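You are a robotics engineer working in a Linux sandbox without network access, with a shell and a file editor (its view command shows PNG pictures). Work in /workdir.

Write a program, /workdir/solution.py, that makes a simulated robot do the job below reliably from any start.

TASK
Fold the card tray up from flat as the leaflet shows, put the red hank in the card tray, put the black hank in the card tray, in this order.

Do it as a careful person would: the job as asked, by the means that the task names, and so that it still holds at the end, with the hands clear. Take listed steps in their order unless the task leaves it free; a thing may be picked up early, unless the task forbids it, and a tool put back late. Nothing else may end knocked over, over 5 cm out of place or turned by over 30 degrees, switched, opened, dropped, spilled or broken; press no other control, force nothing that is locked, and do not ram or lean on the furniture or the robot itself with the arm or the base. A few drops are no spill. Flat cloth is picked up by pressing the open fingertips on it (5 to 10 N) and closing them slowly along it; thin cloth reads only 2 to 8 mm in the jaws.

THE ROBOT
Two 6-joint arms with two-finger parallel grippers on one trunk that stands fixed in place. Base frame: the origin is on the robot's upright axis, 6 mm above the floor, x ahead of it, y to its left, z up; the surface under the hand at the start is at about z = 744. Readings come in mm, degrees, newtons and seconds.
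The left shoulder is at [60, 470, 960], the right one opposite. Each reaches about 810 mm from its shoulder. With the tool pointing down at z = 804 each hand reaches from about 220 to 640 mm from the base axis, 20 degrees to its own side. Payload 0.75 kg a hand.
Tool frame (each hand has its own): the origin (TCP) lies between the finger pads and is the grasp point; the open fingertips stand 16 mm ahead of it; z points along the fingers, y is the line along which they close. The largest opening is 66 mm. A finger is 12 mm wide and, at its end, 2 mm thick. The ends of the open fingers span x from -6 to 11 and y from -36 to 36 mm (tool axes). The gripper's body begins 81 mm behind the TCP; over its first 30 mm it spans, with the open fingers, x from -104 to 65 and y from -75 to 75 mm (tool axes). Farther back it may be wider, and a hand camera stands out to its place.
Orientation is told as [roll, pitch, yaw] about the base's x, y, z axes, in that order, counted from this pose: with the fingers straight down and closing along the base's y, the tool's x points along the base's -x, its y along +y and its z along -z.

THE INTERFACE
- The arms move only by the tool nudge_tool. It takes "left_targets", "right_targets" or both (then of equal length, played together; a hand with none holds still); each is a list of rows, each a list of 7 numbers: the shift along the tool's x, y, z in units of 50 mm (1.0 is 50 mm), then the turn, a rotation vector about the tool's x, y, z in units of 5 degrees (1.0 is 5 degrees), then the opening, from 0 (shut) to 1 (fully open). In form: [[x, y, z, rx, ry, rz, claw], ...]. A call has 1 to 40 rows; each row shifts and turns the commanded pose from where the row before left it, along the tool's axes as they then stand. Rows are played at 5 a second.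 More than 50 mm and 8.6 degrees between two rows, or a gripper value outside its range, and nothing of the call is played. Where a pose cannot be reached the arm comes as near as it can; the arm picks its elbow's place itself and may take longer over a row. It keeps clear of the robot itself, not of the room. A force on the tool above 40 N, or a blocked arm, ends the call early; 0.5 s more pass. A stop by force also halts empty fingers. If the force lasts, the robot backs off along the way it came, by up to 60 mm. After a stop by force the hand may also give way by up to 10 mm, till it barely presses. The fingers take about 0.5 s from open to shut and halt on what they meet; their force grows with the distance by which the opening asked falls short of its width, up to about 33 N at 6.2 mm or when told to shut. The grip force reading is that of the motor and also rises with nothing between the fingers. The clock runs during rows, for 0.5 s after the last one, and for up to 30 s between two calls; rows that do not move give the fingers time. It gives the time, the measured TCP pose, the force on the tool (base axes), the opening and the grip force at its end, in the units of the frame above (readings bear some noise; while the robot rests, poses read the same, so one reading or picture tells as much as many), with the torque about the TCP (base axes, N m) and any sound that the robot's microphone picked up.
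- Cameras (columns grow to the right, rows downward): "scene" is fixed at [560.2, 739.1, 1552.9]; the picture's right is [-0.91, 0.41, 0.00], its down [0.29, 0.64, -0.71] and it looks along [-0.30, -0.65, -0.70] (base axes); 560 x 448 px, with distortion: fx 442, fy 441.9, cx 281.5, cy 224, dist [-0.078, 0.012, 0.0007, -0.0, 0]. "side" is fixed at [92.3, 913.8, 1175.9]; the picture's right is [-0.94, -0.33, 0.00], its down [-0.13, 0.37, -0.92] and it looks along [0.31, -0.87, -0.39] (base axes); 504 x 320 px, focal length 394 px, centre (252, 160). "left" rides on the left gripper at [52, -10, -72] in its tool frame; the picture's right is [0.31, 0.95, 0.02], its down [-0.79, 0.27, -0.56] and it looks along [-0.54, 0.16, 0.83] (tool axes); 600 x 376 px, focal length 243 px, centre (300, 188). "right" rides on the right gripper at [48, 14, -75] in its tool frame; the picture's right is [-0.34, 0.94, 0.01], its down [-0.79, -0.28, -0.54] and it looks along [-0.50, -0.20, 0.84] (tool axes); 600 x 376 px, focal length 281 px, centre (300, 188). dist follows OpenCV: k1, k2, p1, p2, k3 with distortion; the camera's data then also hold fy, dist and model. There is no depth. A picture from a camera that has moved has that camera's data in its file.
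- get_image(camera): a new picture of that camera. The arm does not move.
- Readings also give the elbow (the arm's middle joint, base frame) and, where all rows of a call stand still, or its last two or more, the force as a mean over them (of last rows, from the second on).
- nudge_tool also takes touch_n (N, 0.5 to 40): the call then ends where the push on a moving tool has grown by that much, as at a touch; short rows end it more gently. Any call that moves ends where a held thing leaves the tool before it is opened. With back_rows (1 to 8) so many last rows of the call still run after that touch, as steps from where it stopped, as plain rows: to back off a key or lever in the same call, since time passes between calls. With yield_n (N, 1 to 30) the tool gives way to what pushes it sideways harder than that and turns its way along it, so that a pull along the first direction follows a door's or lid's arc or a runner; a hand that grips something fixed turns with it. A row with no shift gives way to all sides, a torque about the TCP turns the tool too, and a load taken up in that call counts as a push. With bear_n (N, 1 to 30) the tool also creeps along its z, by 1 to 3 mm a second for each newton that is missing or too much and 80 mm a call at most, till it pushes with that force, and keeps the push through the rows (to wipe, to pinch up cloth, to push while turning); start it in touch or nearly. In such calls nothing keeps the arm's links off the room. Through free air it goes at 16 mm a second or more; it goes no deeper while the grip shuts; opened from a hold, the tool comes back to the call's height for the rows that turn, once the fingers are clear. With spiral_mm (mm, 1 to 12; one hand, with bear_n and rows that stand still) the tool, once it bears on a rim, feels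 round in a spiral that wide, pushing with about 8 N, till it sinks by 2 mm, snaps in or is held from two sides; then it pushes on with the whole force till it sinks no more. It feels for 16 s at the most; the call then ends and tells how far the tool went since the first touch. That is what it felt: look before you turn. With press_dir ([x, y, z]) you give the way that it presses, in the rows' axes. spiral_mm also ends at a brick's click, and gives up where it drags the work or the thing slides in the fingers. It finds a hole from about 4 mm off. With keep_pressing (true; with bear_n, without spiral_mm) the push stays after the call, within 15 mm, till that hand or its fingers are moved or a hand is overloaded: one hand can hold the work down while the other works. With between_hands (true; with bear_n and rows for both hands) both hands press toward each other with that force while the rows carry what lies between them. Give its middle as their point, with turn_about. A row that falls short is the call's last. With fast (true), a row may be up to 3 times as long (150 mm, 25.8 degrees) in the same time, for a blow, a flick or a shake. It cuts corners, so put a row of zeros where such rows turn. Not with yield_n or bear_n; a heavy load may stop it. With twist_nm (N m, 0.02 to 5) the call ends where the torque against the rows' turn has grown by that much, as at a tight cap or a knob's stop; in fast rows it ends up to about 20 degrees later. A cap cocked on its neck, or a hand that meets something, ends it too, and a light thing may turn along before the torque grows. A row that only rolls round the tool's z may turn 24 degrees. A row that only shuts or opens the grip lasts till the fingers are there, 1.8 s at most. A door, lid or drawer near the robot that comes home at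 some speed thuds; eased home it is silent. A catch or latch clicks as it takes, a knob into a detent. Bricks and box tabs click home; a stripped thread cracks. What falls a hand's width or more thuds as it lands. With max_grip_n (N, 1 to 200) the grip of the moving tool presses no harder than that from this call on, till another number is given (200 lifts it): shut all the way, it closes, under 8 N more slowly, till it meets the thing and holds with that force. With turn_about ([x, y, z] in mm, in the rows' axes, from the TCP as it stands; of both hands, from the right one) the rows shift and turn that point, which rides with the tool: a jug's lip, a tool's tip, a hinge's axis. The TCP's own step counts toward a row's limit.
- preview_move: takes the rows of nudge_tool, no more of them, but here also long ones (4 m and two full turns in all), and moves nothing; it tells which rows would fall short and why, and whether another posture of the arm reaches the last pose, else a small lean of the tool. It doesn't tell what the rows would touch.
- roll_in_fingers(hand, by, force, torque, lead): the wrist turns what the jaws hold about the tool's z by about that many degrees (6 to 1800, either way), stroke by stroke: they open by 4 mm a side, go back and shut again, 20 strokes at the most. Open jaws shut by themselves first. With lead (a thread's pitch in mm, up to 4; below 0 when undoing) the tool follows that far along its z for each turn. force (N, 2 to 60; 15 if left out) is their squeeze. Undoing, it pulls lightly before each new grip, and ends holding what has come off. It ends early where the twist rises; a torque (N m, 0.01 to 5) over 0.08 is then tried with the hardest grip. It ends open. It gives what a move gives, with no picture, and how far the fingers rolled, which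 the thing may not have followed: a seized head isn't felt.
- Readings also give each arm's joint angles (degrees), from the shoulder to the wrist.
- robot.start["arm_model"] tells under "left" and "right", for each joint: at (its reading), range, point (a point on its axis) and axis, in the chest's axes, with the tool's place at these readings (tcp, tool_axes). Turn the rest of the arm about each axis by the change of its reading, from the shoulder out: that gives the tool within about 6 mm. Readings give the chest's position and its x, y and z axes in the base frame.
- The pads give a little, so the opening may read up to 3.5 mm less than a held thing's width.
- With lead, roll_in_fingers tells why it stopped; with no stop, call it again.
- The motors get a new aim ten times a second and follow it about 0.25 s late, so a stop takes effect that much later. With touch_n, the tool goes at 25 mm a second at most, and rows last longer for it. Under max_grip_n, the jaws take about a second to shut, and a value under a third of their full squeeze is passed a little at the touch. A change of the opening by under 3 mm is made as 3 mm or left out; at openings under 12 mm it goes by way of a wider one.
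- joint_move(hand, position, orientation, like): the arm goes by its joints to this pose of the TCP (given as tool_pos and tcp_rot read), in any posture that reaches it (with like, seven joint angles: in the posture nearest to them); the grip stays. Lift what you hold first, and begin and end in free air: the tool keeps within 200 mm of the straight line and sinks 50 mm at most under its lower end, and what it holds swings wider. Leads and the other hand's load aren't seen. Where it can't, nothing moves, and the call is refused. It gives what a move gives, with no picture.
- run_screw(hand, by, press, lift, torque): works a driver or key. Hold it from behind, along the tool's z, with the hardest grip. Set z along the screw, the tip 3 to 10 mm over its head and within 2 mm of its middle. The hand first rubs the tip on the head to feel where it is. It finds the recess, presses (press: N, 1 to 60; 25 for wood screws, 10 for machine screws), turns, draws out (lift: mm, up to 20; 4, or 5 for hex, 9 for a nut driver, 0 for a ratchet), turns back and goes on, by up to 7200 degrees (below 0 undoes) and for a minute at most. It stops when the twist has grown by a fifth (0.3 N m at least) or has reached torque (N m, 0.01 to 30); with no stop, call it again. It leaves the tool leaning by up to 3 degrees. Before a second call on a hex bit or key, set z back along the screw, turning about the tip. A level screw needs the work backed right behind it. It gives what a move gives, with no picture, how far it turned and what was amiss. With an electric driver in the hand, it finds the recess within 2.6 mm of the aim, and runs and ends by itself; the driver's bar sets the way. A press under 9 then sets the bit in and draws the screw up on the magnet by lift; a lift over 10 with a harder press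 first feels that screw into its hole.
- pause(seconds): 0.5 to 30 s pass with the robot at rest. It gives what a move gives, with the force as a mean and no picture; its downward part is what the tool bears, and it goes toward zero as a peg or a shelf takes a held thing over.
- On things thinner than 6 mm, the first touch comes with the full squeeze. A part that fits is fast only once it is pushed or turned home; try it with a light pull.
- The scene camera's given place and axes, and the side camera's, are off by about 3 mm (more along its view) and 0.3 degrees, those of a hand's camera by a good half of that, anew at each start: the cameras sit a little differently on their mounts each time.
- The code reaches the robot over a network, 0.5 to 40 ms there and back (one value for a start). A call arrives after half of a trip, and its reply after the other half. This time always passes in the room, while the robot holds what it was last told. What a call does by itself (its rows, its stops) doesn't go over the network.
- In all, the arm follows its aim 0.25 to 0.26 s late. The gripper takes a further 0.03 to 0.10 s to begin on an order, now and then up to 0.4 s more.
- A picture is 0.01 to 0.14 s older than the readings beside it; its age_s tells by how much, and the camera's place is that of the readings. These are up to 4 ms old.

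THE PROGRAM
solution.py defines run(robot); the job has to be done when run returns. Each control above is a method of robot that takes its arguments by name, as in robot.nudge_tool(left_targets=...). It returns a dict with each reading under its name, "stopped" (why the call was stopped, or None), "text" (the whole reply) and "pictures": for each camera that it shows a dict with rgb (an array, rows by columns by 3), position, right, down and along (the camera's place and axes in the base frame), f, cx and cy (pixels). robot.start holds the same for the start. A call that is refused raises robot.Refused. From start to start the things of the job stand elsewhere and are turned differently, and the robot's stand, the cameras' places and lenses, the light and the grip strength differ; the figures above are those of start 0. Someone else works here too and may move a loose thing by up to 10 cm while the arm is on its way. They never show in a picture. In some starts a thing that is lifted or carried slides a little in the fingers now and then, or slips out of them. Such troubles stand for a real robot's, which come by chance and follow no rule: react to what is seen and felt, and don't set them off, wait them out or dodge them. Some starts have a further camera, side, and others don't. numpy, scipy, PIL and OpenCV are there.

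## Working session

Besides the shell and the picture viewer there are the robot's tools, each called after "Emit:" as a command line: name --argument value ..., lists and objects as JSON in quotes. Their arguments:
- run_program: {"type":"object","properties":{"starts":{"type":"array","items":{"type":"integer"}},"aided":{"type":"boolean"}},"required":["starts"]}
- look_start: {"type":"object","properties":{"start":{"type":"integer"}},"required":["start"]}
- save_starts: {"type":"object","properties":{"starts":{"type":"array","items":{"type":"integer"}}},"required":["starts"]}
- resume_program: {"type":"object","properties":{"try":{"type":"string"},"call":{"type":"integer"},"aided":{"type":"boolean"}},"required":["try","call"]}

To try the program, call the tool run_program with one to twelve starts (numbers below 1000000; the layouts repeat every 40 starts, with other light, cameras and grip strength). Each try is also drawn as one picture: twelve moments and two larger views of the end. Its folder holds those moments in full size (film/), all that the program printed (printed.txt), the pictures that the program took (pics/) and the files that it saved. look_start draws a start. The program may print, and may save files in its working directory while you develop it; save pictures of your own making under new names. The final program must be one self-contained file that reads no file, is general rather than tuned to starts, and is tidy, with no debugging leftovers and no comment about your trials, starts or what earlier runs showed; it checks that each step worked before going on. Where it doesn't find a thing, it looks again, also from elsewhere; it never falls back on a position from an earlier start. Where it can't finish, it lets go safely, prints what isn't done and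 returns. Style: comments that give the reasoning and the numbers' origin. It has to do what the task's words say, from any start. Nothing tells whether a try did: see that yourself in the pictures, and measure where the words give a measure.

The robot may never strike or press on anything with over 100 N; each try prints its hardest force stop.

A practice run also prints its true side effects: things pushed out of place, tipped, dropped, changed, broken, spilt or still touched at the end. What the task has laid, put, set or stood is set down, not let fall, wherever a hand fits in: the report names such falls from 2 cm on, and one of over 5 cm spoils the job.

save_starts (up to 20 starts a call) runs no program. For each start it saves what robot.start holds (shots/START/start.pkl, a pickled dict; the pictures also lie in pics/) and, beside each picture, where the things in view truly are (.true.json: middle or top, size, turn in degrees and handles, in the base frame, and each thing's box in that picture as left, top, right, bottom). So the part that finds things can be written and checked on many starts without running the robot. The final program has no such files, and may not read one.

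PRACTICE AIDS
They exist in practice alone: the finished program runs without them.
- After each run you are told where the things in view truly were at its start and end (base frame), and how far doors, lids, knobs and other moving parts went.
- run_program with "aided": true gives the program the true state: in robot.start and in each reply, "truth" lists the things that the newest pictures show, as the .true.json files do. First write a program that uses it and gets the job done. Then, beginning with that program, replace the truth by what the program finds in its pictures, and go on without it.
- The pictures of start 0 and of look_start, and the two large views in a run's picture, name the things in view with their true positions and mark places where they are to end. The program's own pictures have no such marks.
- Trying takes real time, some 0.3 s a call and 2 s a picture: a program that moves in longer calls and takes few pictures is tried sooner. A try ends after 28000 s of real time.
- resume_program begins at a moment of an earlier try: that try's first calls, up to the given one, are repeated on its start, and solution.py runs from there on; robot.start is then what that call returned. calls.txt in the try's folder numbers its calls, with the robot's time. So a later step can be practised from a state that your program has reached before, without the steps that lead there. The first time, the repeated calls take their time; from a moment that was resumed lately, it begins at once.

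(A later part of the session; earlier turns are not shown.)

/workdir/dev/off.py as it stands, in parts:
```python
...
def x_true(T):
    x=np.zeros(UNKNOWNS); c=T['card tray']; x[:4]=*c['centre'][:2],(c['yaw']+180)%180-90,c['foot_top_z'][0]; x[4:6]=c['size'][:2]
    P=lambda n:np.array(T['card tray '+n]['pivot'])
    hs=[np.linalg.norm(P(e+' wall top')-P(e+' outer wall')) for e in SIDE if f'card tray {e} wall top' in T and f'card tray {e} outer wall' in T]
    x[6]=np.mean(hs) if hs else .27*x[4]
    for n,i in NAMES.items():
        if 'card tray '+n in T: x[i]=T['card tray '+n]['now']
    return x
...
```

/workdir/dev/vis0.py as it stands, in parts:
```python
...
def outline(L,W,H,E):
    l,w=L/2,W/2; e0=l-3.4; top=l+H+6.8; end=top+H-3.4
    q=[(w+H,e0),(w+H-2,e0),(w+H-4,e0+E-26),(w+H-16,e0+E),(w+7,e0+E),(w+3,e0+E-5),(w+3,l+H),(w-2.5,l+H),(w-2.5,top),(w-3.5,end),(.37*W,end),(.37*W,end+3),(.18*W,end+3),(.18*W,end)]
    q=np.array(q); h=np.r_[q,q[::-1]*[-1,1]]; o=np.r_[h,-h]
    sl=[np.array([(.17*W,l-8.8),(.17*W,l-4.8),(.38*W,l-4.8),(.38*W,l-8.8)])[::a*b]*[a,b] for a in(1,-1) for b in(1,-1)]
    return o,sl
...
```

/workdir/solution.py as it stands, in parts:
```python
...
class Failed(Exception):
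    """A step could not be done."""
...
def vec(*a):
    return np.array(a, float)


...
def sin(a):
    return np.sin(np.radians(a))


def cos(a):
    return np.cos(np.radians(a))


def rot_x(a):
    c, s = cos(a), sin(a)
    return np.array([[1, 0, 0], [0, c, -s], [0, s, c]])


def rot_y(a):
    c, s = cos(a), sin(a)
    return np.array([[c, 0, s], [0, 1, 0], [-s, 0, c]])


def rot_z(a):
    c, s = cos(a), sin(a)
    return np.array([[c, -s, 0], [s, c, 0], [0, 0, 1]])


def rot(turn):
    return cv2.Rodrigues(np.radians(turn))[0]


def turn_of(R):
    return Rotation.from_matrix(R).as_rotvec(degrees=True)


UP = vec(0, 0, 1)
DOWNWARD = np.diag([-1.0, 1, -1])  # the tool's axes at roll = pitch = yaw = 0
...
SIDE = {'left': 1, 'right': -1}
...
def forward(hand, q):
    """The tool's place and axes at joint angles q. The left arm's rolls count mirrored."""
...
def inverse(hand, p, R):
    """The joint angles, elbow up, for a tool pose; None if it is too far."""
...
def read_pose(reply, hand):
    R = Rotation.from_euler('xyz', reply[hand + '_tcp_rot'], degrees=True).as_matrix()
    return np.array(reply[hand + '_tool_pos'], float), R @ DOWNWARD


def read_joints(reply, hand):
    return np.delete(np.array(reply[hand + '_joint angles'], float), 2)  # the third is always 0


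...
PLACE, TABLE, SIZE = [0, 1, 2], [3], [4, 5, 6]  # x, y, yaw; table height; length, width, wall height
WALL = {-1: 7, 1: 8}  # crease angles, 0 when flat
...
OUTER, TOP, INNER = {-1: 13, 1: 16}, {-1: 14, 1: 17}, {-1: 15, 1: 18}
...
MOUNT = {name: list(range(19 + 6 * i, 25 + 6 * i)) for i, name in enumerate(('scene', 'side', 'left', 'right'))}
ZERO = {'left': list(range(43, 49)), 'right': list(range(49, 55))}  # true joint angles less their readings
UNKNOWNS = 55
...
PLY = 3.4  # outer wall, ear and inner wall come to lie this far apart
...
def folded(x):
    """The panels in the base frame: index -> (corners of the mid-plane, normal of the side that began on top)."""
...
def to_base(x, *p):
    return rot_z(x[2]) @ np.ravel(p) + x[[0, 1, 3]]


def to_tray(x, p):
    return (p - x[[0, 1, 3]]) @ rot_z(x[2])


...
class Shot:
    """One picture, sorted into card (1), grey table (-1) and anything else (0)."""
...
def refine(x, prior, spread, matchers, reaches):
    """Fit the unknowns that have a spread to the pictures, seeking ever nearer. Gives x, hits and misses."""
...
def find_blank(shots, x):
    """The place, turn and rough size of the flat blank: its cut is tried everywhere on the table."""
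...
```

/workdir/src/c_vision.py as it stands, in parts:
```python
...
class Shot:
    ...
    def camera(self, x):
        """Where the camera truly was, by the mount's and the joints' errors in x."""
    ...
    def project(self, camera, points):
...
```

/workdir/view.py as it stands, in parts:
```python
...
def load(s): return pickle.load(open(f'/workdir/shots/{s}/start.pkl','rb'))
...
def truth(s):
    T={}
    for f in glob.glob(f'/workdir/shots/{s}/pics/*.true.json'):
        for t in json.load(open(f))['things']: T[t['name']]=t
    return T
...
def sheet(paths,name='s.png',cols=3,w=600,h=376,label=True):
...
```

```bash
cd /workdir
cat > src/d_motion.py <<'E'
# ---------------------------------------------------------------- moving the hands

FULL_GAP = 66.0
# In free air a joint stops this far short of its command (friction), and lies this far off it (weight).
SLACK, SAG = vec(0.1, 0.75, 0.5, 0.08, 0.3, 0.27), vec(0, 0.35, -0.1, 0, 0.1, 0)


def fingertip(finger=0, gap=0.0):
    """The end of the finger on the tool's +y (1) or -y (-1) side, or the point between them, in tool axes."""
    return vec(3.3, finger * gap / 2, 16)


def leaning(spin, x=0.0, y=0.0):
    """Tool axes: straight down, turned by spin, then tipped so that the fingers point toward +x and +y."""
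    return rot_x(y) @ rot_y(-x) @ rot_z(spin) @ DOWNWARD


def placed(tip, R, gap, finger=0):
    """The hand's pose (TCP, axes, opening) that puts a fingertip at a place."""
    return tip - R @ fingertip(finger, gap), R, gap


def shifted(pose, by):
    return pose[0] + by, pose[1], pose[2]


class Hands:
    """Moves the hands to true poses, making up for the joints' zero errors and friction."""

    def __init__(self, robot):
        self.robot, self.reply = robot, robot.start
        self.x = np.zeros(UNKNOWNS)
        self.command = {h: read_pose(self.reply, h) for h in SIDE}
        self.gap = {h: float(np.clip(self.reply[h + '_finger_gap'], 0, FULL_GAP)) for h in SIDE}
        self.heading = {h: np.zeros(6) for h in SIDE}  # the way that each joint last turned

    def pose(self, hand):
        (p, R), q = read_pose(self.reply, hand), read_joints(self.reply, hand)
        (p0, R0), (p1, R1) = forward(hand, q), forward(hand, q + self.x[ZERO[hand]])
        return p + p1 - p0, R1 @ R0.T @ R, self.gap[hand]

    def tip(self, hand, finger=0):
        p, R, gap = self.pose(hand)
        return p + R @ fingertip(finger, gap)

    def rest(self, hand):
        """The command under which the hand would stay where it is, pressing on nothing."""
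        q = read_joints(self.reply, hand)
        p, R = forward(hand, q + SLACK * self.heading[hand] - SAG)
        # Stops and pressing calls shift the robot's command unseen, but seldom turn it.
        if np.linalg.norm(turn_of(R.T @ self.command[hand][1])) < 2.5:
            R = self.command[hand][1]
        return read_pose(self.reply, hand)[0] + p - forward(hand, q)[0], R

    def send(self, commands, **options):
        """Play lists of commanded poses, one row each. Gives why the robot stopped early, or None."""
        count = len(next(iter(commands.values())))
        for start in range(0, count, 40):
            rows = {}
            for hand, poses in commands.items():
                chain = [self.command[hand]] + poses[start:start + 40]
                rows[hand + '_targets'] = [
                    [float(v) for v in (*(b[0] - a[0]) @ a[1] / 50, *turn_of(a[1].T @ b[1]) / 5,
                                        np.clip(b[2] / FULL_GAP, 0, 1))] for a, b in zip(chain, chain[1:])]
            self.reply = self.robot.nudge_tool(**rows, **options)
            stopped = self.reply['stopped']
            row = re.search(r'row (\d+)', stopped or '')
            self.played = min(count, start + (int(row.group(1)) if row else 40))
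            for hand, poses in commands.items():
                self.command[hand], self.gap[hand] = poses[self.played - 1][:2], poses[self.played - 1][2]
            if stopped:
                return stopped
        return None

    def move(self, paths, step=20.0, anew=True, **options):
        """Move hands through their lists of poses, by at most `step` mm a row."""
        chains = {hand: [self.pose(hand)] for hand in paths}
        for goals in zip(*paths.values()):
            legs = [(chain, chain[-1], goal, turn_of(chain[-1][1].T @ goal[1]))
                    for chain, goal in zip(chains.values(), goals)]
            rows = 1 + int(max(max(np.linalg.norm(b[0] - a[0]) / step, np.linalg.norm(turn) / 5)
                               for _, a, b, turn in legs))
            for chain, a, b, turn in legs:
                chain += [(a[0] + t * (b[0] - a[0]), a[1] @ rot(t * turn), a[2] + t * (b[2] - a[2]))
                          for t in np.arange(1, rows + 1) / rows]
        commands, headings = {}, {}
        for hand, chain in chains.items():
            joints = [inverse(hand, p, R) for p, R, _ in chain]
            if any(q is None for q in joints):
                raise Failed(f'a place is out of the {hand} arm\'s reach')
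            if anew:
                self.command[hand] = self.rest(hand)
            commands[hand], headings[hand] = [], [self.heading[hand]]
            for before, q, pose in zip(joints, joints[1:], chain[1:]):
                headings[hand].append(np.clip(headings[hand][-1] + (q - before) / 0.1, -1, 1))
                q = q - self.x[ZERO[hand]] + SLACK * headings[hand][-1] - SAG
                commands[hand].append((*forward(hand, q), pose[2]))
        stopped = self.send(commands, **options)
        for hand in paths:
            self.heading[hand] = headings[hand][self.played]
        return stopped

    def shift(self, steps, **options):
        """Shift the commands by lists of steps, one row each, keeping whatever push they have built up."""
        return self.send({hand: [(self.command[hand][0] + d, self.command[hand][1], self.gap[hand])
                                 for d in np.cumsum(rows, 0)] for hand, rows in steps.items()}, **options)

    def bear(self, steps, force, way=-UP, **options):
        """Shift like that while pushing with a force. Two hands must have `way` alike in their tools' axes."""
        way = way @ self.command[next(iter(steps))][1]
        return self.shift(steps, bear_n=force, press_dir=[float(v) for v in way], **options)

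    def swing(self, hand, start, goal):
        """Poses from one to another along which each joint turns evenly."""
        q0, q1 = inverse(hand, *start[:2]), inverse(hand, *goal[:2])
        if q0 is None or q1 is None:
            raise Failed(f'a place is out of the {hand} arm\'s reach')
        return [(*forward(hand, q0 + t * (q1 - q0)), goal[2]) for t in np.linspace(0.125, 1, 8)]


E
cat > src/e_look.py <<'E'
# ---------------------------------------------------------------- looking

class Eyes(Hands):
    """Keeps x, the estimate of tray, cameras and arms, up to date."""

    def __init__(self, robot):
        super().__init__(robot)
        self.palettes = {}
        self.fixed = [name for name in ('scene', 'side') if name in robot.start['pictures']]
        for name, picture in robot.start['pictures'].items():
            Shot(name, picture, robot.start, self.palettes)

    def shoot(self, name):
        return Shot(name, self.robot.get_image(camera=name)['pictures'][name], self.reply, self.palettes)

    def park(self):
        """Both hands high and wide, out of the fixed cameras' view of the table's middle."""
        self.move({h: self.swing(h, self.pose(h), (vec(300, 430 * s, 1030), leaning(-45 * s), FULL_GAP))
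                   for h, s in SIDE.items()}, 35)

    def survey(self):
        """Find the blank, and calibrate cameras and arms on its outline."""
        guess = np.zeros(UNKNOWNS)
        guess[TABLE], guess[SIZE] = 747, (215, 145, 57)
        spread = np.zeros(UNKNOWNS)
        spread[PLACE + TABLE + SIZE] = 50, 50, 20, 8, 20, 12, 5
        for name in self.fixed:
            spread[MOUNT[name]] = 3, 3, 6, 0.35, 0.35, 0.35
        for hand in SIDE:
            spread[MOUNT[hand] + ZERO[hand]] = 1.5, 2, 2.5, 0.17, 0.17, 0.17, 1.5, 0.6, 0.6, 3, 2, 2
        self.park()
        shots = [self.shoot(name) for name in self.fixed]
        score, guess = find_blank(shots[:1], guess)
        matchers = [(match_outline, shot) for shot in shots]
        x = refine(guess, guess, spread, matchers, (10, 6, 3))[0]
        for hand, s in SIDE.items():
            home = self.pose(hand)
            for spin, lean_x, lean_y, aim, height in ((90, 10, 10, (-30, 150), 130), (45, 15, 25, (0, 20), 170),
                                                      (0, 10, 15, (-90, 30), 130), (135, 5, 25, (20, 80), 130),
                                                      (90, 5, 42, (0, 90), 100), (90, 0, 20, (-30, -20), 110)):
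                R = leaning(-s * spin, lean_x, -s * lean_y)
                tip = to_base(x, aim[0], s * aim[1], 0) + R[:, 2] * height / R[2, 2]
                tip[0] = np.clip(tip[0], 290, 400)
                while inverse(hand, tip + vec(10, -10 * s, 0), R) is None:
                    tip[1] += 10 * s
                self.move({hand: self.swing(hand, self.pose(hand), placed(tip, R, FULL_GAP))}, 35)
                shots.append(self.shoot(hand))
                matchers.append((match_outline, shots[-1]))
            matchers += [(match_fingers, shot) for shot in shots[-2:]]
            self.move({hand: self.swing(hand, self.pose(hand), home)}, 35)
        self.x, misses, wrong, _ = refine(x, guess, spread, matchers, (40, 25, 15, 8, 5, 3, 3))
        return shots, misses, wrong


E
cat > dev/dbg.py <<'E'
import builtins,pickle,time
np.set_printoptions(precision=1,suppress=True,linewidth=200)
_out=open('out.txt','w')
def print(*a): builtins.print(*a,file=_out,flush=True)
SH={'front wall':'F','back wall':'B','left front ear':'lf','left back ear':'lb','right front ear':'rf','right back ear':'rb','left outer wall':'Lo','left wall top':'Lt','left inner wall':'Li','right outer wall':'Ro','right wall top':'Rt','right inner wall':'Ri'}
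class Spy:
    """wraps the robot: logs pictures, readings and truth"""
    def __init__(s,robot):
        s.robot=robot; s.start=robot.start; s.T={}; s.log=[]; s.n=0; s.take(s.start)
        for c,p in s.start.get('pictures',{}).items(): s.log.append(dict(cam=c,pic=p,r=s.r,T=dict(s.T),n=0))
    def take(s,r):
        for t in r.get('truth',[]): s.T[t['name']]=t
        if 'left_tool_pos' in r: s.r={k:v for k,v in r.items() if k not in('pictures','truth','text','arm_model')}
    def __getattr__(s,name):
        def f(**kw):
            r=getattr(s.robot,name)(**kw); s.n+=1; s.take(r)
            if name=='get_image': s.log.append(dict(cam=kw['camera'],pic=r['pictures'][kw['camera']],r=s.r,T=dict(s.T),n=s.n))
            else:
                ex=[l for l in r['text'].split('\n') if not l.startswith(('time','left_','right_','chest','left joints','right joints','truth','stops so far')) and 'as much as was asked' not in l]
                if ex: print('   >>',s.n,[e[:170] for e in ex])
            return r
        return f
    def state(s):
        if 'card tray' not in s.T: return ''
        c=s.T['card tray']
        return ' '.join(f"{v}{s.T['card tray '+k]['now']:.0f}" for k,v in SH.items() if 'card tray '+k in s.T and abs(s.T['card tray '+k]['now'])>0.5)+f" | {c['centre'][0]:.0f},{c['centre'][1]:.0f},{c['centre'][2]:.0f} y{(c['yaw']+180)%180-90:.0f} t{c['tilt']}"
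    def dump(s,**kw):
        for d in s.log:
            if 'rgb' in d['pic']: d['pic']=dict(d['pic']); d['pic']['png']=cv2.imencode('.png',d['pic'].pop('rgb'))[1]
        pickle.dump(dict(log=s.log,**kw),open('log.pkl','wb'))
def run(robot):
    spy=Spy(robot)
    try: go(spy)
    except Exception:
        import traceback; print(traceback.format_exc())
    finally: spy.dump()
E
cat >> dev/off.py <<'E'
def runlog(run):
    D=pickle.load(open(glob.glob(f'/workdir/runs/{run}*/log.pkl')[0] if '_' not in str(run) else f'/workdir/runs/{run}/log.pkl','rb'))['log']
    for d in D:
        if 'png' in d['pic']: d['pic']['rgb']=cv2.imdecode(d['pic'].pop('png'),1)
    return D
E
cat > dev/x1.py <<'E'
def go(spy):
    e=Eyes(spy); shots,m,wr=e.survey(); x=e.x
    print('x',np.round(x,3).tolist()); print([(len(a),round(np.median(abs(a)),2)) for a in m if len(a)],wr,spy.state(),spy.n)
    def look():
        sp=np.zeros(UNKNOWNS); sp[PLACE]=30,30,10
        S=[e.shoot(n) for n in e.fixed+list(SIDE)]
        sc,y=find_blank(S[:1],e.x); y[SIZE]=e.x[SIZE]
        e.x,m,wr,_=refine(y,y,sp,[(match_outline,s) for s in S],(20,10,5,3)); print('look',e.x[:3],[(len(a),round(np.median(abs(a)),2)) for a in m if len(a)],spy.state(),spy.n)
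    # two-hand drag
    for rep in range(2):
        x=e.x; R={h:leaning(-90*s,0,-20*s) for h,s in SIDE.items()}
        at={h:vec(-20,s*(x[4]/2+25),0) for h,s in SIDE.items()}
        e.move({h:e.swing(h,e.pose(h),placed(to_base(x,at[h]+40*UP),R[h],0)) for h in SIDE},35)
        for k in range(3):
            e.move({h:[placed(to_base(x,at[h]+15*UP),R[h],0)] for h in SIDE}); print('err',[to_tray(x,e.tip(h))-at[h]-15*UP for h in SIDE])
        e.bear({h:np.zeros((10,3)) for h in SIDE},3); print('down',[to_tray(x,e.tip(h))-at[h] for h in SIDE],[e.reply[h+'_wrist_force'] for h in SIDE])
        g=x.copy(); g[PLACE]=385,0,0
        P={h:np.array([to_base(x+(g-x)*t,at[h]) for t in np.linspace(0,1,21)]) for h in SIDE}
        e.bear({h:np.diff(P[h],axis=0) for h in SIDE},3); print('dragged',[to_tray(g,e.tip(h))-at[h] for h in SIDE],[e.reply[h+'_wrist_force'] for h in SIDE])
        e.move({h:[shifted(e.pose(h),5*UP),shifted(e.pose(h),60*UP)[:2]+(66,)] for h in SIDE},10)
        look()
    spy.pause(seconds=.5); print('x',np.round(e.x,3).tolist(),spy.n)
E
cat src/*.py dev/dbg.py dev/x1.py > solution.py
```

```text
(no output)
```

Emit:
run_program --starts '[0]' --aided true

```text
start 0: the program ran to its end; ended at 91 s after 52 calls; force stops 0; side effects: none; picture: runs/019_start0/film.png
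truly, at the start (base frame, mm): card tray middle [456.0, -8.0, 746.0], turned -98.0 degrees; red hank middle [319.0, 414.0, 756.0], turned -129.0 degrees; card tray inside top [460.0, -9.0, 747.0], turned -98.0 degrees; black hank middle [429.0, -391.0, 756.0], turned -161.0 degrees; card tray left front ear middle [376.0, 134.0, 746.0], turned to 0.0 degrees (shut 90.0, open 0.0); card tray left inner wall middle [482.0, 181.0, 746.0], turned to 0.0 degrees (shut 90.0, open 0.0); card tray left wall top middle [478.0, 151.0, 746.0], turned to 0.0 degrees (shut 90.0, open 0.0); card tray left outer wall middle [473.0, 120.0, 746.0], turned to 0.0 degrees (shut 90.0, open 0.0); card tray front wall middle [357.0, 5.0, 746.0], turned to 0.0 degrees (shut 90.0, open 0.0); card tray right front ear middle [340.0, -124.0, 746.0], turned to 0.0 degrees (shut 90.0, open 0.0); card tray left back ear middle [571.0, 108.0, 746.0], turned to 0.0 degrees (shut 90.0, open 0.0); card tray right outer wall middle [438.0, -137.0, 746.0], turned to 0.0 degrees (shut 90.0, open 0.0); card tray right wall top middle [434.0, -168.0, 746.0], turned to 0.0 degrees (shut 90.0, open 0.0); card tray right inner wall middle [430.0, -198.0, 746.0], turned to 0.0 degrees (shut 90.0, open 0.0); card tray back wall middle [555.0, -22.0, 746.0], turned to 0.0 degrees (shut 90.0, open 0.0); card tray right back ear middle [536.0, -151.0, 746.0], turned to 0.0 degrees (shut 90.0, open 0.0)
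truly, at the end (base frame, mm): card tray middle [428.0, -5.0, 746.0], turned -96.0 degrees; red hank middle [319.0, 414.0, 756.0], turned -129.0 degrees; card tray inside top [432.0, -6.0, 747.0], turned -96.0 degrees; black hank middle [429.0, -391.0, 756.0], turned -161.0 degrees; card tray left front ear middle [342.0, 134.0, 746.0], turned to -0.0 degrees (shut 90.0, open 0.0); card tray right front ear middle [317.0, -126.0, 746.0], turned to 0.0 degrees (shut 90.0, open 0.0); card tray right outer wall middle [415.0, -134.0, 746.0], turned to -0.0 degrees (shut 90.0, open 0.0); card tray right wall top middle [412.0, -165.0, 746.0], turned to 0.1 degrees (shut 90.0, open 0.0); card tray left outer wall middle [440.0, 124.0, 746.0], turned to 0.0 degrees (shut 90.0, open 0.0); card tray right inner wall middle [409.0, -196.0, 746.0], turned to -0.0 degrees (shut 90.0, open 0.0); card tray left wall top middle [443.0, 155.0, 746.0], turned to 0.2 degrees (shut 90.0, open 0.0); card tray left inner wall middle [446.0, 185.0, 746.0], turned to -0.0 degrees (shut 90.0, open 0.0); card tray front wall middle [328.0, 4.0, 746.0], turned to 0.1 degrees (shut 90.0, open 0.0); card tray right back ear middle [513.0, -145.0, 746.0], turned to 0.0 degrees (shut 90.0, open 0.0); card tray left back ear middle [538.0, 115.0, 746.0], turned to 0.0 degrees (shut 90.0, open 0.0); card tray back wall middle [527.0, -15.0, 746.0], turned to 0.0 degrees (shut 90.0, open 0.0)
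truly, parts that move: card tray left front ear turns from 90 (shut) to 0 (open) degrees: 0 at the start, 0 to 0 on the way, -0 at the end; card tray left inner wall turns from 90 (shut) to 0 (open) degrees: 0 at the start, 0 to 0 on the way, -0 at the end; card tray left wall top turns from 90 (shut) to 0 (open) degrees: 0 at the start, 0 to 0.2 on the way, 0.2 at the end; card tray left outer wall turns from 90 (shut) to 0 (open) degrees: 0 at the start, 0 to 0 on the way, 0 at the end; card tray front wall turns from 90 (shut) to 0 (open) degrees: 0 at the start, 0 to 0.1 on the way, 0.1 at the end; card tray right front ear turns from 90 (shut) to 0 (open) degrees: 0 at the start, 0 to 0 on the way, 0 at the end; card tray left back ear turns from 90 (shut) to 0 (open) degrees: 0 at the start, 0 to 0 on the way, 0 at the end; card tray right outer wall turns from 90 (shut) to 0 (open) degrees: 0 at the start, 0 to 0 on the way, -0 at the end
```

```bash
cd /workdir && cat $(ls -d runs/* | tail -1)/out.txt | sed 's/np.float64//g'
```

```text
x [454.484, -6.391, -7.363, 745.13, 203.809, 141.566, 55.918, 0.0, 0.0, 0.0, 0.0, 0.0, 0.0, 0.0, 0.0, 0.0, 0.0, 0.0, 0.0, 0.251, -0.207, 0.932, 0.157, -0.317, -0.347, 0.811, 0.9, -5.247, 0.174, -0.055, 0.026, -1.253, 1.53, 1.765, -0.138, -0.073, -0.045, 0.23, -1.216, 0.151, -0.119, -0.024, 0.056, -1.262, -0.283, 0.214, 2.428, 1.065, -0.07, 1.479, 0.103, 0.023, -2.452, -1.681, 1.992]
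[(200, (0.18)), (208, (0.19)), (167, (0.14)), (119, (0.26)), (122, (0.27)), (133, (0.19)), (171, (0.16)), (97, (0.38)), (36, (1.51)), (36, (0.8)), (152, (0.29)), (111, (0.3)), (134, (0.23)), (124, (0.21)), (151, (0.23)), (89, (0.36)), (36, (0.69)), (36, (0.68))] [0, 0, 0, 0, 0, 0, 0, 0, 0, 0, 0, 0, 0, 0, 0, 0, 0, 0]  | 456,-8,746 y-8 t0 29
err [array([-2.2,  1.6, -1.3]), array([-0.6,  1.9,  1.3])]
err [array([ 1.6, -1.2,  0.7]), array([ 0.8, -0.1,  0.6])]
err [array([-1.8,  0.6, -2.8]), array([ 0.9, -0.6,  0.1])]
down [array([ 2.8, -1.2,  4.5]), array([3.8, 1.9, 6.4])] [[-0.7, 0.4, 0.7], [0.0, -0.9, 1.6]]
dragged [array([19.3,  3.5,  4. ]), array([19.2, -3.1,  4.1])] [[7.8, -2.8, 5.0], [7.0, 1.5, 4.7]]
look [439.1  -4.3  -6. ] [(153, (0.2)), (155, (0.17)), (133, (0.36)), (115, (0.24))]  | 440,-6,746 y-6 t0 40
err [array([-0.2,  0.9, -0.1]), array([0.1, 0.8, 0.3])]
err [array([-0.8,  1.3, -1. ]), array([-0.6, -0.3, -1.3])]
err [array([0.3, 0.6, 0.4]), array([-0.9, -1.5, -1.7])]
down [array([ 4.1, -1.2,  4.5]), array([1.4, 1.8, 8.1])] [[-1.2, 0.9, 1.8], [-2.3, -1.0, 0.8]]
dragged [array([19.3,  0.9,  4.4]), array([21. , -1.4,  3.9])] [[7.0, -1.6, 5.7], [7.6, 1.8, 6.2]]
look [426.5  -3.1  -5.1] [(148, (0.2)), (152, (0.18)), (124, (0.61)), (116, (0.38))]  | 428,-5,746 y-6 t0 51
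x [426.47, -3.079, -5.089, 745.13, 203.809, 141.566, 55.918, 0.0, 0.0, 0.0, 0.0, 0.0, 0.0, 0.0, 0.0, 0.0, 0.0, 0.0, 0.0, 0.251, -0.207, 0.932, 0.157, -0.317, -0.347, 0.811, 0.9, -5.247, 0.174, -0.055, 0.026, -1.253, 1.53, 1.765, -0.138, -0.073, -0.045, 0.23, -1.216, 0.151, -0.119, -0.024, 0.056, -1.262, -0.283, 0.214, 2.428, 1.065, -0.07, 1.479, 0.103, 0.023, -2.452, -1.681, 1.992] 52
```

```bash
cd /workdir
grep '^x ' runs/019_start0/out.txt | tail -1 | sed 's/^x /X0=/; s/] 52/]/' > dev/x0.py
cat > dev/x2.py <<'E'
def go(spy):
    e=Eyes(spy) if spy.start.get('pictures') else Hands(spy); e.x=x=np.array(X0)
    L,W,H=x[SIZE]; T=rot_z(x[2])
    def show(tag,h,f): print(tag,spy.n,to_tray(x,e.tip(h,f)),(np.array(e.reply[h+'_wrist_force'])@T).round(),spy.state())
    RL=T@leaning(-90,0,-30)
    RR=T@leaning(0,0,12); f=-1; n=T@vec(0,-1,0); edge=to_base(x,0,-(L/2+2*H+PLY),0); r=H
    e.move({'left':e.swing('left',e.pose('left'),placed(to_base(x,0,30,40),RL,0)),'right':e.swing('right',e.pose('right'),placed(edge+10*n+40*UP,RR,66,f))},35)
    e.move({'left':[placed(to_base(x,0,30,5),RL,0)],'right':[placed(edge+10*n+8*UP,RR,66,f)]},10)
    e.bear({'left':np.zeros((10,3))},20,keep_pressing=True); show('hold','left',0)
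    e.move({'right':[placed(edge+7*n+0*UP,RR,66,f)]},4); show('near','right',f)
    e.bear({'right':np.zeros((6,3))},2); show('down','right',f)
    for k in range(3):
        e.bear({'right':[-n*1.5]*5},2); show('slide','right',f)
    e.bear({'right':np.zeros((6,3))},4,-n); show('press','right',f)
    hinge=edge-r*n+1.5*UP
    for k in range(14):
        d=e.tip('right',f)-hinge; a=np.degrees(np.arctan2(d[2],d@n)); b=a+6
        if a>85 or np.hypot(d[2],d@n)<r-12: break
        e.bear({'right':[(UP*cos(b)-n*sin(b))*2]*5},4,-(n*cos(b)+UP*sin(b))); show(('up',round(a),round(np.hypot(d[2],d@n),1)),'right',f)
E
cat src/*.py dev/dbg.py dev/x0.py dev/x2.py > solution.py
```

```text
(no output)
```

Emit:
resume_program --try "019_start0" --call 52 --aided true

```text
start 0: the program ran to its end; ended at 123 s after 18 calls; force stops 0; side effects: lead tray is still touched; lead tray right inner is still touched; picture: runs/020_start0/film.png
truly, at the start (base frame, mm): card tray middle [456.0, -8.0, 746.0], turned -98.0 degrees; red hank middle [319.0, 414.0, 756.0], turned -129.0 degrees; card tray inside top [460.0, -9.0, 747.0], turned -98.0 degrees; black hank middle [429.0, -391.0, 756.0], turned -161.0 degrees; card tray left front ear middle [376.0, 134.0, 746.0], turned to 0.0 degrees (shut 90.0, open 0.0); card tray left inner wall middle [482.0, 181.0, 746.0], turned to 0.0 degrees (shut 90.0, open 0.0); card tray left wall top middle [478.0, 151.0, 746.0], turned to 0.0 degrees (shut 90.0, open 0.0); card tray left outer wall middle [473.0, 120.0, 746.0], turned to 0.0 degrees (shut 90.0, open 0.0); card tray front wall middle [357.0, 5.0, 746.0], turned to 0.0 degrees (shut 90.0, open 0.0); card tray right front ear middle [340.0,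 -124.0, 746.0], turned to 0.0 degrees (shut 90.0, open 0.0); card tray left back ear middle [571.0, 108.0, 746.0], turned to 0.0 degrees (shut 90.0, open 0.0); card tray right outer wall middle [438.0, -137.0, 746.0], turned to 0.0 degrees (shut 90.0, open 0.0); card tray right wall top middle [434.0, -168.0, 746.0], turned to 0.0 degrees (shut 90.0, open 0.0); card tray right inner wall middle [430.0, -198.0, 746.0], turned to 0.0 degrees (shut 90.0, open 0.0); card tray back wall middle [555.0, -22.0, 746.0], turned to 0.0 degrees (shut 90.0, open 0.0); card tray right back ear middle [536.0, -151.0, 746.0], turned to 0.0 degrees (shut 90.0, open 0.0)
truly, at the end (base frame, mm): card tray middle [428.0, -5.0, 746.0], turned -95.0 degrees; red hank middle [319.0, 414.0, 756.0], turned -129.0 degrees; card tray inside top [432.0, -6.0, 747.0], turned -95.0 degrees; black hank middle [429.0, -391.0, 756.0], turned -161.0 degrees; card tray right inner wall middle [414.0, -161.0, 780.0], turned to 17.3 degrees (shut 90.0, open 0.0); card tray right outer wall middle [416.0, -134.0, 746.0], turned to -0.0 degrees (shut 90.0, open 0.0); card tray right wall top middle [413.0, -163.0, 749.0], turned to 78.0 degrees (shut 90.0, open 0.0); card tray left outer wall middle [441.0, 124.0, 746.0], turned to 0.0 degrees (shut 90.0, open 0.0); card tray back wall middle [528.0, -15.0, 746.0], turned to 0.0 degrees (shut 90.0, open 0.0); card tray front wall middle [329.0, 4.0, 746.0], turned to 0.1 degrees (shut 90.0, open 0.0); card tray right back ear middle [514.0, -145.0, 746.0], turned to 0.0 degrees (shut 90.0, open 0.0); card tray left wall top middle [444.0, 155.0, 746.0], turned to 0.2 degrees (shut 90.0, open 0.0); card tray right front ear middle [318.0, -126.0,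 746.0], turned to 0.0 degrees (shut 90.0, open 0.0); card tray left back ear middle [539.0, 115.0, 746.0], turned to 0.0 degrees (shut 90.0, open 0.0); card tray left front ear middle [343.0, 134.0, 746.0], turned to -0.0 degrees (shut 90.0, open 0.0); card tray left inner wall middle [446.0, 185.0, 746.0], turned to -0.0 degrees (shut 90.0, open 0.0)
truly, parts that move: card tray left front ear turns from 90 (shut) to 0 (open) degrees: 0 at the start, 0 to 0 on the way, -0 at the end; card tray left inner wall turns from 90 (shut) to 0 (open) degrees: 0 at the start, 0 to 0 on the way, -0 at the end; card tray left wall top turns from 90 (shut) to 0 (open) degrees: 0 at the start, 0 to 0.2 on the way, 0.2 at the end; card tray left outer wall turns from 90 (shut) to 0 (open) degrees: 0 at the start, 0 to 0 on the way, 0 at the end; card tray front wall turns from 90 (shut) to 0 (open) degrees: 0 at the start, 0 to 0.1 on the way, 0.1 at the end; card tray right front ear turns from 90 (shut) to 0 (open) degrees: 0 at the start, 0 to 0 on the way, 0 at the end; card tray left back ear turns from 90 (shut) to 0 (open) degrees: 0 at the start, 0 to 0 on the way, 0 at the end; card tray right outer wall turns from 90 (shut) to 0 (open) degrees: 0 at the start, 0 to 5 on the way, -0 at the end
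```

```bash
cd /workdir && cat > o.sh <<'E'
#!/bin/bash
cat $(ls -d /workdir/runs/* | tail -1)/out.txt | sed 's/np.float64//g; s/array//g'
E
chmod +x o.sh; bash o.sh
```

```text
hold 3 [ 3.2 27.6  4.7] [-10.   9.  20.]  | 428,-5,746 y-6 t0
near 4 [   1.4 -224.1    0.3] [-3. -2.  1.]  | 428,-5,746 y-6 t0
down 5 [   1.  -224.2   -0.7] [-4. -4.  5.]  | 428,-5,746 y-6 t0
slide 6 [   1.5 -217.7   -0.8] [-5. -6.  6.]  | 428,-5,746 y-6 t0
slide 7 [   1.8 -217.4   -0.7] [-7. -8.  5.]  | 428,-5,746 y-6 t0
slide 8 [   2.4 -217.    -0.7] [-10. -14.   6.]  | 428,-5,746 y-5 t0
press 9 [   2.6 -217.    -0.8] [-2. -7.  9.]  | 428,-5,746 y-5 t0
('up', -2, (55.8)) 10 [   2.3 -217.3    0.6] [ 1. -3. -4.] Ro1 | 428,-5,746 y-5 t0
('up', -1, (56.1)) 11 [   2.4 -217.1    5.8] [-2. -6. -4.] Ro2 Rt1 Ri1 | 428,-5,746 y-5 t0
('up', 4, (56.0)) 12 [   2.5 -215.9   15.8] [-2. -7. -2.] Ro4 Rt5 Ri4 | 428,-5,746 y-5 t0
('up', 15, (56.5)) 13 [   2.4 -213.1   26.1] [-2. -7. -2.] Ro5 Rt9 Ri8 | 428,-5,746 y-5 t0
('up', 25, (57.4)) 14 [   2.5 -208.8   35.3] [-3. -9.  1.] Ro5 Rt14 Ri14 | 428,-5,746 y-5 t0
('up', 35, (58.4)) 15 [   2.5 -197.    45.1] [-1. -7. -0.] Rt34 Ri17 | 428,-5,746 y-5 t0
('up', 51, (56.4)) 16 [   2.5 -185.3   53. ] [-3. -7.  5.] Rt48 Ri17 | 428,-5,746 y-5 t0
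('up', 65, (56.9)) 17 [   2.7 -166.8   61.5] [-4. -6.  3.] Ro2 Rt64 Ri17 | 428,-5,746 y-5 t0
('up', 85, (60.2)) 18 [   2.4 -154.6   60.5] [-3. -4.  4.] Rt78 Ri17 | 428,-5,746 y-5 t0
```

```bash
cd /workdir
cat > dev/p0.py <<'E'
class P(Eyes):
    def __init__(s,spy,x):
        Hands.__init__(s,spy); s.x=np.array(x); s.spy=spy; s.palettes={}; s.fixed=['scene','side']
        for h in SIDE:
            if s.gap[h]<2: s.gap[h]=0.
    def show(s,tag,h,f=0): print(tag,s.spy.n,to_tray(s.x,s.tip(h,f)),(np.array(s.reply[h+'_wrist_force'])@rot_z(s.x[2])).round(),s.spy.state())
    def at(s,tip,R,gap=0,f=0): return placed(to_base(s.x,tip),rot_z(s.x[2])@R,gap,f)
    def up(s,h,z=85):
        d=z-to_tray(s.x,s.tip(h))[2]
        return shifted(s.pose(h),max(d,0)*UP)
    def goto(s,h,pose,z=85):
        a=s.up(h,z); b=shifted(pose,max(0,s.x[3]+z-(pose[0]+pose[1]@fingertip())[2])*UP)
        s.move({h:[a]+s.swing(h,a,b)},30); s.move({h:[pose]},12)
    def hold(s,h,X,Y,force=20,lean=30):
        s.goto(h,s.at((X,Y,6),leaning(0,0,-lean*SIDE[h])))
        s.bear({h:np.zeros((10,3))},force,keep_pressing=True); s.show('hold',h)
    def look(s):
        S=[s.shoot(n) for n in s.fixed+list(SIDE)]
        for n,i in NAMES.items():
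            if 'card tray '+n in s.spy.T: s.x[i]=s.spy.T['card tray '+n]['now']
        sp=np.zeros(UNKNOWNS); sp[PLACE]=30,30,10
        s.x,m,wr,_=refine(s.x,s.x,sp,[(match_outline,a) for a in S],(20,10,5,3)); print('look',s.spy.n,s.x[:3].round(2).tolist(),[(len(a),round(np.median(abs(a)),2)) for a in m if len(a)],wr,s.spy.state())
    def prise(s,h,edge,n,r,R,upto,verbose=False):
        f=int(np.sign(R[:,1]@n)); T=rot_z(s.x[2])
        s.goto(h,s.at(edge+10*n+8*UP,R,66,f)); s.move({h:[s.at(edge+7*n,R,66,f)]},4)
        s.bear({h:[0*n]*4+[-T@n*1.5]*11},2); s.show('slide',h,f)
        s.bear({h:np.zeros((4,3))},4,-T@n)
        hinge=edge-r*n+1.5*UP
        for k in range(16):
            d=to_tray(s.x,s.tip(h,f))-hinge; a=np.degrees(np.arctan2(d[2],d@n)); b=a+6
            if verbose: s.show(('up',round(a),round(np.hypot(d[2],d@n),1)),h,f)
            if a>upto or np.hypot(d[2],d@n)<r-8: break
            s.bear({h:[T@(UP*cos(b)-n*sin(b))*2]*5},4,-T@(n*cos(b)+UP*sin(b)))
        s.show(('prised',k,round(a),round(np.hypot(d[2],d@n),1)),h,f)
        s.move({h:[shifted(s.pose(h),15*T@(n*cos(a)+UP*sin(a)))]},5); s.show('free',h,f)
NAMES={'front wall':7,'back wall':8,'right front ear':9,'left front ear':10,'right back ear':11,'left back ear':12,'right outer wall':13,'right wall top':14,'right inner wall':15,'left outer wall':16,'left wall top':17,'left inner wall':18}
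E
cat > dev/x3.py <<'E'
def go(spy):
    e=P(spy,X0); L,W,H=e.x[SIZE]; h='right'
    e.move({k:[e.up(k,90)] for k in SIDE},8); e.look()
    x=e.x; a=x[TOP[-1]]+x[INNER[-1]]; c,nn=folded(x)[INNER[-1]]; mid=to_tray(x,c.mean(0)); d=vec(0,-cos(a),sin(a))
    R=leaning(0,0,90-a)
    e.goto(h,e.at(mid+45*d,R,30)); e.move({h:[e.at(mid-0*d,R,30)]},8); e.show('around',h)
    e.move({h:[e.pose(h)[:2]+(0,)]*4}); e.show('pinched',h); print(e.reply['right_finger_gap'],e.reply['right_grasp_force'])
    p,R,_=e.pose(h); pl=to_tray(x,p); Rl=rot_z(x[2]).T@R; g=x.copy(); g[PLACE]=385,10,3
    e.move({h:[(to_base(y,pl),rot_z(y[2])@Rl,0) for y in np.linspace(x,g,6)[1:]]},6); e.x=g; e.show('dragged',h)
    e.move({h:[e.pose(h)[:2]+(30,)]*3}); e.move({h:[shifted(e.pose(h),rot_z(g[2])@d*50)]},10); e.look()
    for side in (-1,1):
        e.hold('left',-20*side,20)
        n=vec(side,0,0)
        e.prise(h,vec(side*(W/2+H),-35,0),n,H,leaning(90,-12*side,22),70,True)
        e.look(); a=e.x[WALL[side]]; R=leaning(90,-10*side,25)
        arc=lambda a,r:vec(side*(W/2+r*cos(a)),-55,1.5+r*sin(a))
        e.goto(h,e.at(vec(side*(W/2+H+15),-55,15),R))
        for b in (45,70,95,115,125,132):
            e.move({h:[e.at(arc(b,H-14),R)]},6); e.show(('push',b),h)
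        spy.pause(seconds=8); e.move({h:[e.up(h)]},8); e.look()
    print(np.round(e.x,3).tolist()[:19])
E
cat src/*.py dev/dbg.py dev/x0.py dev/p0.py dev/x3.py > solution.py; tail -2 runs/020_start0/calls.txt | cut -c1-100
```

```text
69 121.6 s nudge_tool
70 123.2 s nudge_tool
```

Emit:
resume_program --try "020_start0" --call 70 --aided true

```text
start 0: the program ran to its end; ended at 197 s after 50 calls; force stops 0; side effects: lead tray is still touched; picture: runs/021_start0/film.png
truly, at the start (base frame, mm): card tray middle [456.0, -8.0, 746.0], turned -98.0 degrees; red hank middle [319.0, 414.0, 756.0], turned -129.0 degrees; card tray inside top [460.0, -9.0, 747.0], turned -98.0 degrees; black hank middle [429.0, -391.0, 756.0], turned -161.0 degrees; card tray left front ear middle [376.0, 134.0, 746.0], turned to 0.0 degrees (shut 90.0, open 0.0); card tray left inner wall middle [482.0, 181.0, 746.0], turned to 0.0 degrees (shut 90.0, open 0.0); card tray left wall top middle [478.0, 151.0, 746.0], turned to 0.0 degrees (shut 90.0, open 0.0); card tray left outer wall middle [473.0, 120.0, 746.0], turned to 0.0 degrees (shut 90.0, open 0.0); card tray front wall middle [357.0, 5.0, 746.0], turned to 0.0 degrees (shut 90.0, open 0.0); card tray right front ear middle [340.0, -124.0, 746.0], turned to 0.0 degrees (shut 90.0, open 0.0); card tray left back ear middle [571.0, 108.0, 746.0], turned to 0.0 degrees (shut 90.0, open 0.0); card tray right outer wall middle [438.0, -137.0, 746.0], turned to 0.0 degrees (shut 90.0, open 0.0); card tray right wall top middle [434.0, -168.0, 746.0], turned to 0.0 degrees (shut 90.0, open 0.0); card tray right inner wall middle [430.0, -198.0, 746.0], turned to 0.0 degrees (shut 90.0, open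 0.0); card tray back wall middle [555.0, -22.0, 746.0], turned to 0.0 degrees (shut 90.0, open 0.0); card tray right back ear middle [536.0, -151.0, 746.0], turned to 0.0 degrees (shut 90.0, open 0.0)
truly, at the end (base frame, mm): card tray middle [390.0, 6.0, 746.0], turned -86.0 degrees; red hank middle [319.0, 414.0, 756.0], turned -129.0 degrees; card tray inside top [394.0, 6.0, 747.0], turned -86.0 degrees; black hank middle [429.0, -391.0, 756.0], turned -161.0 degrees; card tray front wall middle [290.0, -1.0, 746.0], turned to 0.0 degrees (shut 90.0, open 0.0); card tray left outer wall middle [381.0, 135.0, 746.0], turned to 0.0 degrees (shut 90.0, open 0.0); card tray back wall middle [490.0, 13.0, 746.0], turned to 0.5 degrees (shut 90.0, open 0.0); card tray right outer wall middle [399.0, -124.0, 746.0], turned to 0.0 degrees (shut 90.0, open 0.0); card tray right front ear middle [301.0, -131.0, 746.0], turned to 0.0 degrees (shut 90.0, open 0.0); card tray left front ear middle [282.0, 129.0, 746.0], turned to 0.0 degrees (shut 90.0, open 0.0); card tray left wall top middle [379.0, 166.0, 746.0], turned to 0.1 degrees (shut 90.0, open 0.0); card tray right wall top middle [401.0, -154.0, 748.0], turned to 37.9 degrees (shut 90.0, open 0.0); card tray right inner wall middle [403.0, -176.0, 769.0], turned to 5.8 degrees (shut 90.0, open 0.0); card tray left back ear middle [479.0, 143.0, 746.0], turned to 0.0 degrees (shut 90.0, open 0.0); card tray left inner wall middle [376.0, 197.0, 746.0], turned to -0.0 degrees (shut 90.0, open 0.0); card tray right back ear middle [498.0, -117.0, 746.0], turned to 0.0 degrees (shut 90.0, open 0.0)
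truly, parts that move: card tray left front ear turns from 90 (shut) to 0 (open) degrees: 0 at the start, 0 to 0 on the way, 0 at the end; card tray left inner wall turns from 90 (shut) to 0 (open) degrees: 0 at the start, 0 to 0 on the way, -0 at the end; card tray left wall top turns from 90 (shut) to 0 (open) degrees: 0 at the start, 0 to 0.2 on the way, 0.1 at the end; card tray left outer wall turns from 90 (shut) to 0 (open) degrees: 0 at the start, 0 to 0 on the way, 0 at the end; card tray front wall turns from 90 (shut) to 0 (open) degrees: 0 at the start, 0 to 8.4 on the way, 0 at the end; card tray right front ear turns from 90 (shut) to 0 (open) degrees: 0 at the start, 0 to 0 on the way, 0 at the end; card tray left back ear turns from 90 (shut) to 0 (open) degrees: 0 at the start, 0 to 0 on the way, 0 at the end; card tray right outer wall turns from 90 (shut) to 0 (open) degrees: 0 at the start, 0 to 5 on the way, 0 at the end
```

```bash
cd /workdir && bash o.sh
```

```text
look 5 [427.16, 1.66, -4.95] [(159, (0.17)), (187, (0.23)), (69, (0.24)), (50, (0.26))] [7, 0, 0, 4] Rt38 Ri5 | 428,-1,746 y-5 t0
around 8 [   2.9 -182.8   24.5] [-2. -2.  2.] Rt38 Ri5 | 428,-1,746 y-5 t0
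pinched 9 [   4.2 -182.7   24. ] [-3. -1.  3.] Rt38 Ri5 | 428,-1,746 y-5 t0
1.9 32.7
dragged 10 [   4.5 -183.3   25. ] [-3. -0.  1.] Rt38 Ri5 | 386,8,746 y3 t1
look 16 [385.31, 9.72, 3.0] [(155, (0.17)), (192, (0.25)), (69, (0.13)), (57, (0.5))] [7, 0, 0, 0] Rt38 Ri5 | 386,8,746 y3 t0
hold 19 [19.  19.8  1.9] [-7.  9. 20.] Rt38 Ri5 | 386,8,746 y3 t0
slide 23 [-126.2  -30.5    1.4] [-9. -8.  5.] Rt38 Ri6 | 386,7,746 y3 t0
('up', 0, (55.3)) 24 [-126.   -30.3    1.4] [-7. -6.  4.] Rt38 Ri6 | 387,7,746 y3 t0
('up', 1, (55.3)) 25 [-126.1  -30.2    2.5] [-4.  0. -2.] F1 Rt38 Ri6 | 387,7,746 y3 t0
('up', 4, (53.3)) 26 [-123.9  -32.8    5.1] [-5. -0. -4.] F4 Rt38 Ri6 | 388,7,746 y3 t0
('up', 9, (51.8)) 27 [-121.9  -34.     9.9] [-6. -1. -5.] F8 Rt38 Ri6 | 389,6,746 y4 t0
('up', 52, (32.0)) 28 [-90.5 -35.4  26.6] [-0. -1. -2.] Rt38 Ri6 | 390,6,746 y4 t0
('prised', 4, 52, (32.0)) 28 [-90.5 -35.4  26.6] [-0. -1. -2.] Rt38 Ri6 | 390,6,746 y4 t0
free 29 [-98.8 -35.6  47.6] [ 2.  3. -2.] Rt38 Ri6 | 390,6,746 y4 t0
look 33 [388.61, 7.41, 4.32] [(149, (0.16)), (170, (0.17)), (23, (0.87)), (73, (0.74))] [0, 1, 0, 0] Rt38 Ri6 | 390,6,746 y4 t0
   >> 35 ["right hand out of reach, approached as far as the arm can: row 7 (row 7: the arm would meet the robot's body; short by 11.0 mm and 0.0 degrees)"]
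('push', 45) 36 [-99.4 -54.3  32. ] [-3. -2.  2.] Rt38 Ri6 | 390,6,746 y4 t0
('push', 70) 37 [-86.4 -53.8  41.1] [ 1. -0. -3.] Rt38 Ri6 | 390,6,746 y4 t0
('push', 95) 38 [-67.1 -54.9  43.1] [-2. -2.  0.] Rt38 Ri6 | 390,6,746 y4 t0
('push', 115) 39 [-52.9 -55.3  38.5] [-3. -3.  0.] Rt38 Ri6 | 390,6,746 y4 t0
('push', 125) 40 [-47.3 -54.   35.8] [-2. -2.  2.] Rt38 Ri6 | 390,6,746 y4 t0
('push', 132) 41 [-42.4 -55.2  32.7] [-3. -2.  2.] Rt38 Ri6 | 390,6,746 y4 t0
look 47 [388.49, 7.59, 4.3] [(145, (0.15)), (174, (0.14)), (22, (0.69)), (58, (0.28))] [0, 1, 0, 0] Rt38 Ri6 | 390,6,746 y4 t0
hold 50 [-17.8  16.5   2. ] [-7. 10. 19.] Rt38 Ri6 | 390,6,746 y4 t0
Traceback (most recent call last):
  File "solution.py", line 599, in run
    try: go(spy)
         ~~^^^^^
  File "solution.py", line 653, in go
    e.prise(h,vec(side*(W/2+H),-35,0),n,H,leaning(90,-12*side,22),70,True)
    ~~~~~~~^^^^^^^^^^^^^^^^^^^^^^^^^^^^^^^^^^^^^^^^^^^^^^^^^^^^^^^^^^^^^^^
  File "solution.py", line 628, in prise
    s.goto(h,s.at(edge+10*n+8*UP,R,66,f)); s.move({h:[s.at(edge+7*n,R,66,f)]},4)
    ~~~~~~^^^^^^^^^^^^^^^^^^^^^^^^^^^^^^^
  File "solution.py", line 616, in goto
    s.move({h:[a]+s.swing(h,a,b)},30); s.move({h:[pose]},12)
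                  ~~~~~~~^^^^^^^
  File "solution.py", line 509, in swing
    raise Failed(f'a place is out of the {hand} arm\'s reach')
<run_path>.Failed: a place is out of the right arm's reach
```

```bash
cd /workdir
cat > /tmp/i.py <<'E'
exec(open('/workdir/dev/off.py').read())
ims=[]
for s in range(40):
    r=load(s); xt=x_true(truth(s)); sh=Shot('scene',r['pictures']['scene'],r,{}); k=1/4.4
    X,Y=np.meshgrid(np.arange(850,50,-1/k),np.arange(700,-700,-1/k),indexing='ij')
    uv=sh.project(sh.camera(xt),np.stack([X,Y,0*X+xt[3]],-1)).astype(np.float32)
    im=cv2.remap(r['pictures']['scene']['rgb'],uv[...,0],uv[...,1],cv2.INTER_LINEAR)
    for x in (200,300,400,500,600):
        for y in range(-400,401,200): cv2.circle(im,(int((700-y)*k),int((850-x)*k)),1,(255,0,0) if x==400 else (0,0,255),-1)
    cv2.putText(im,str(s),(3,15),0,.55,(255,255,0),2); ims.append(im)
sheet(ims,cols=6,w=319,h=182)
E
python3 /tmp/i.py
```

```text
(no output)
```

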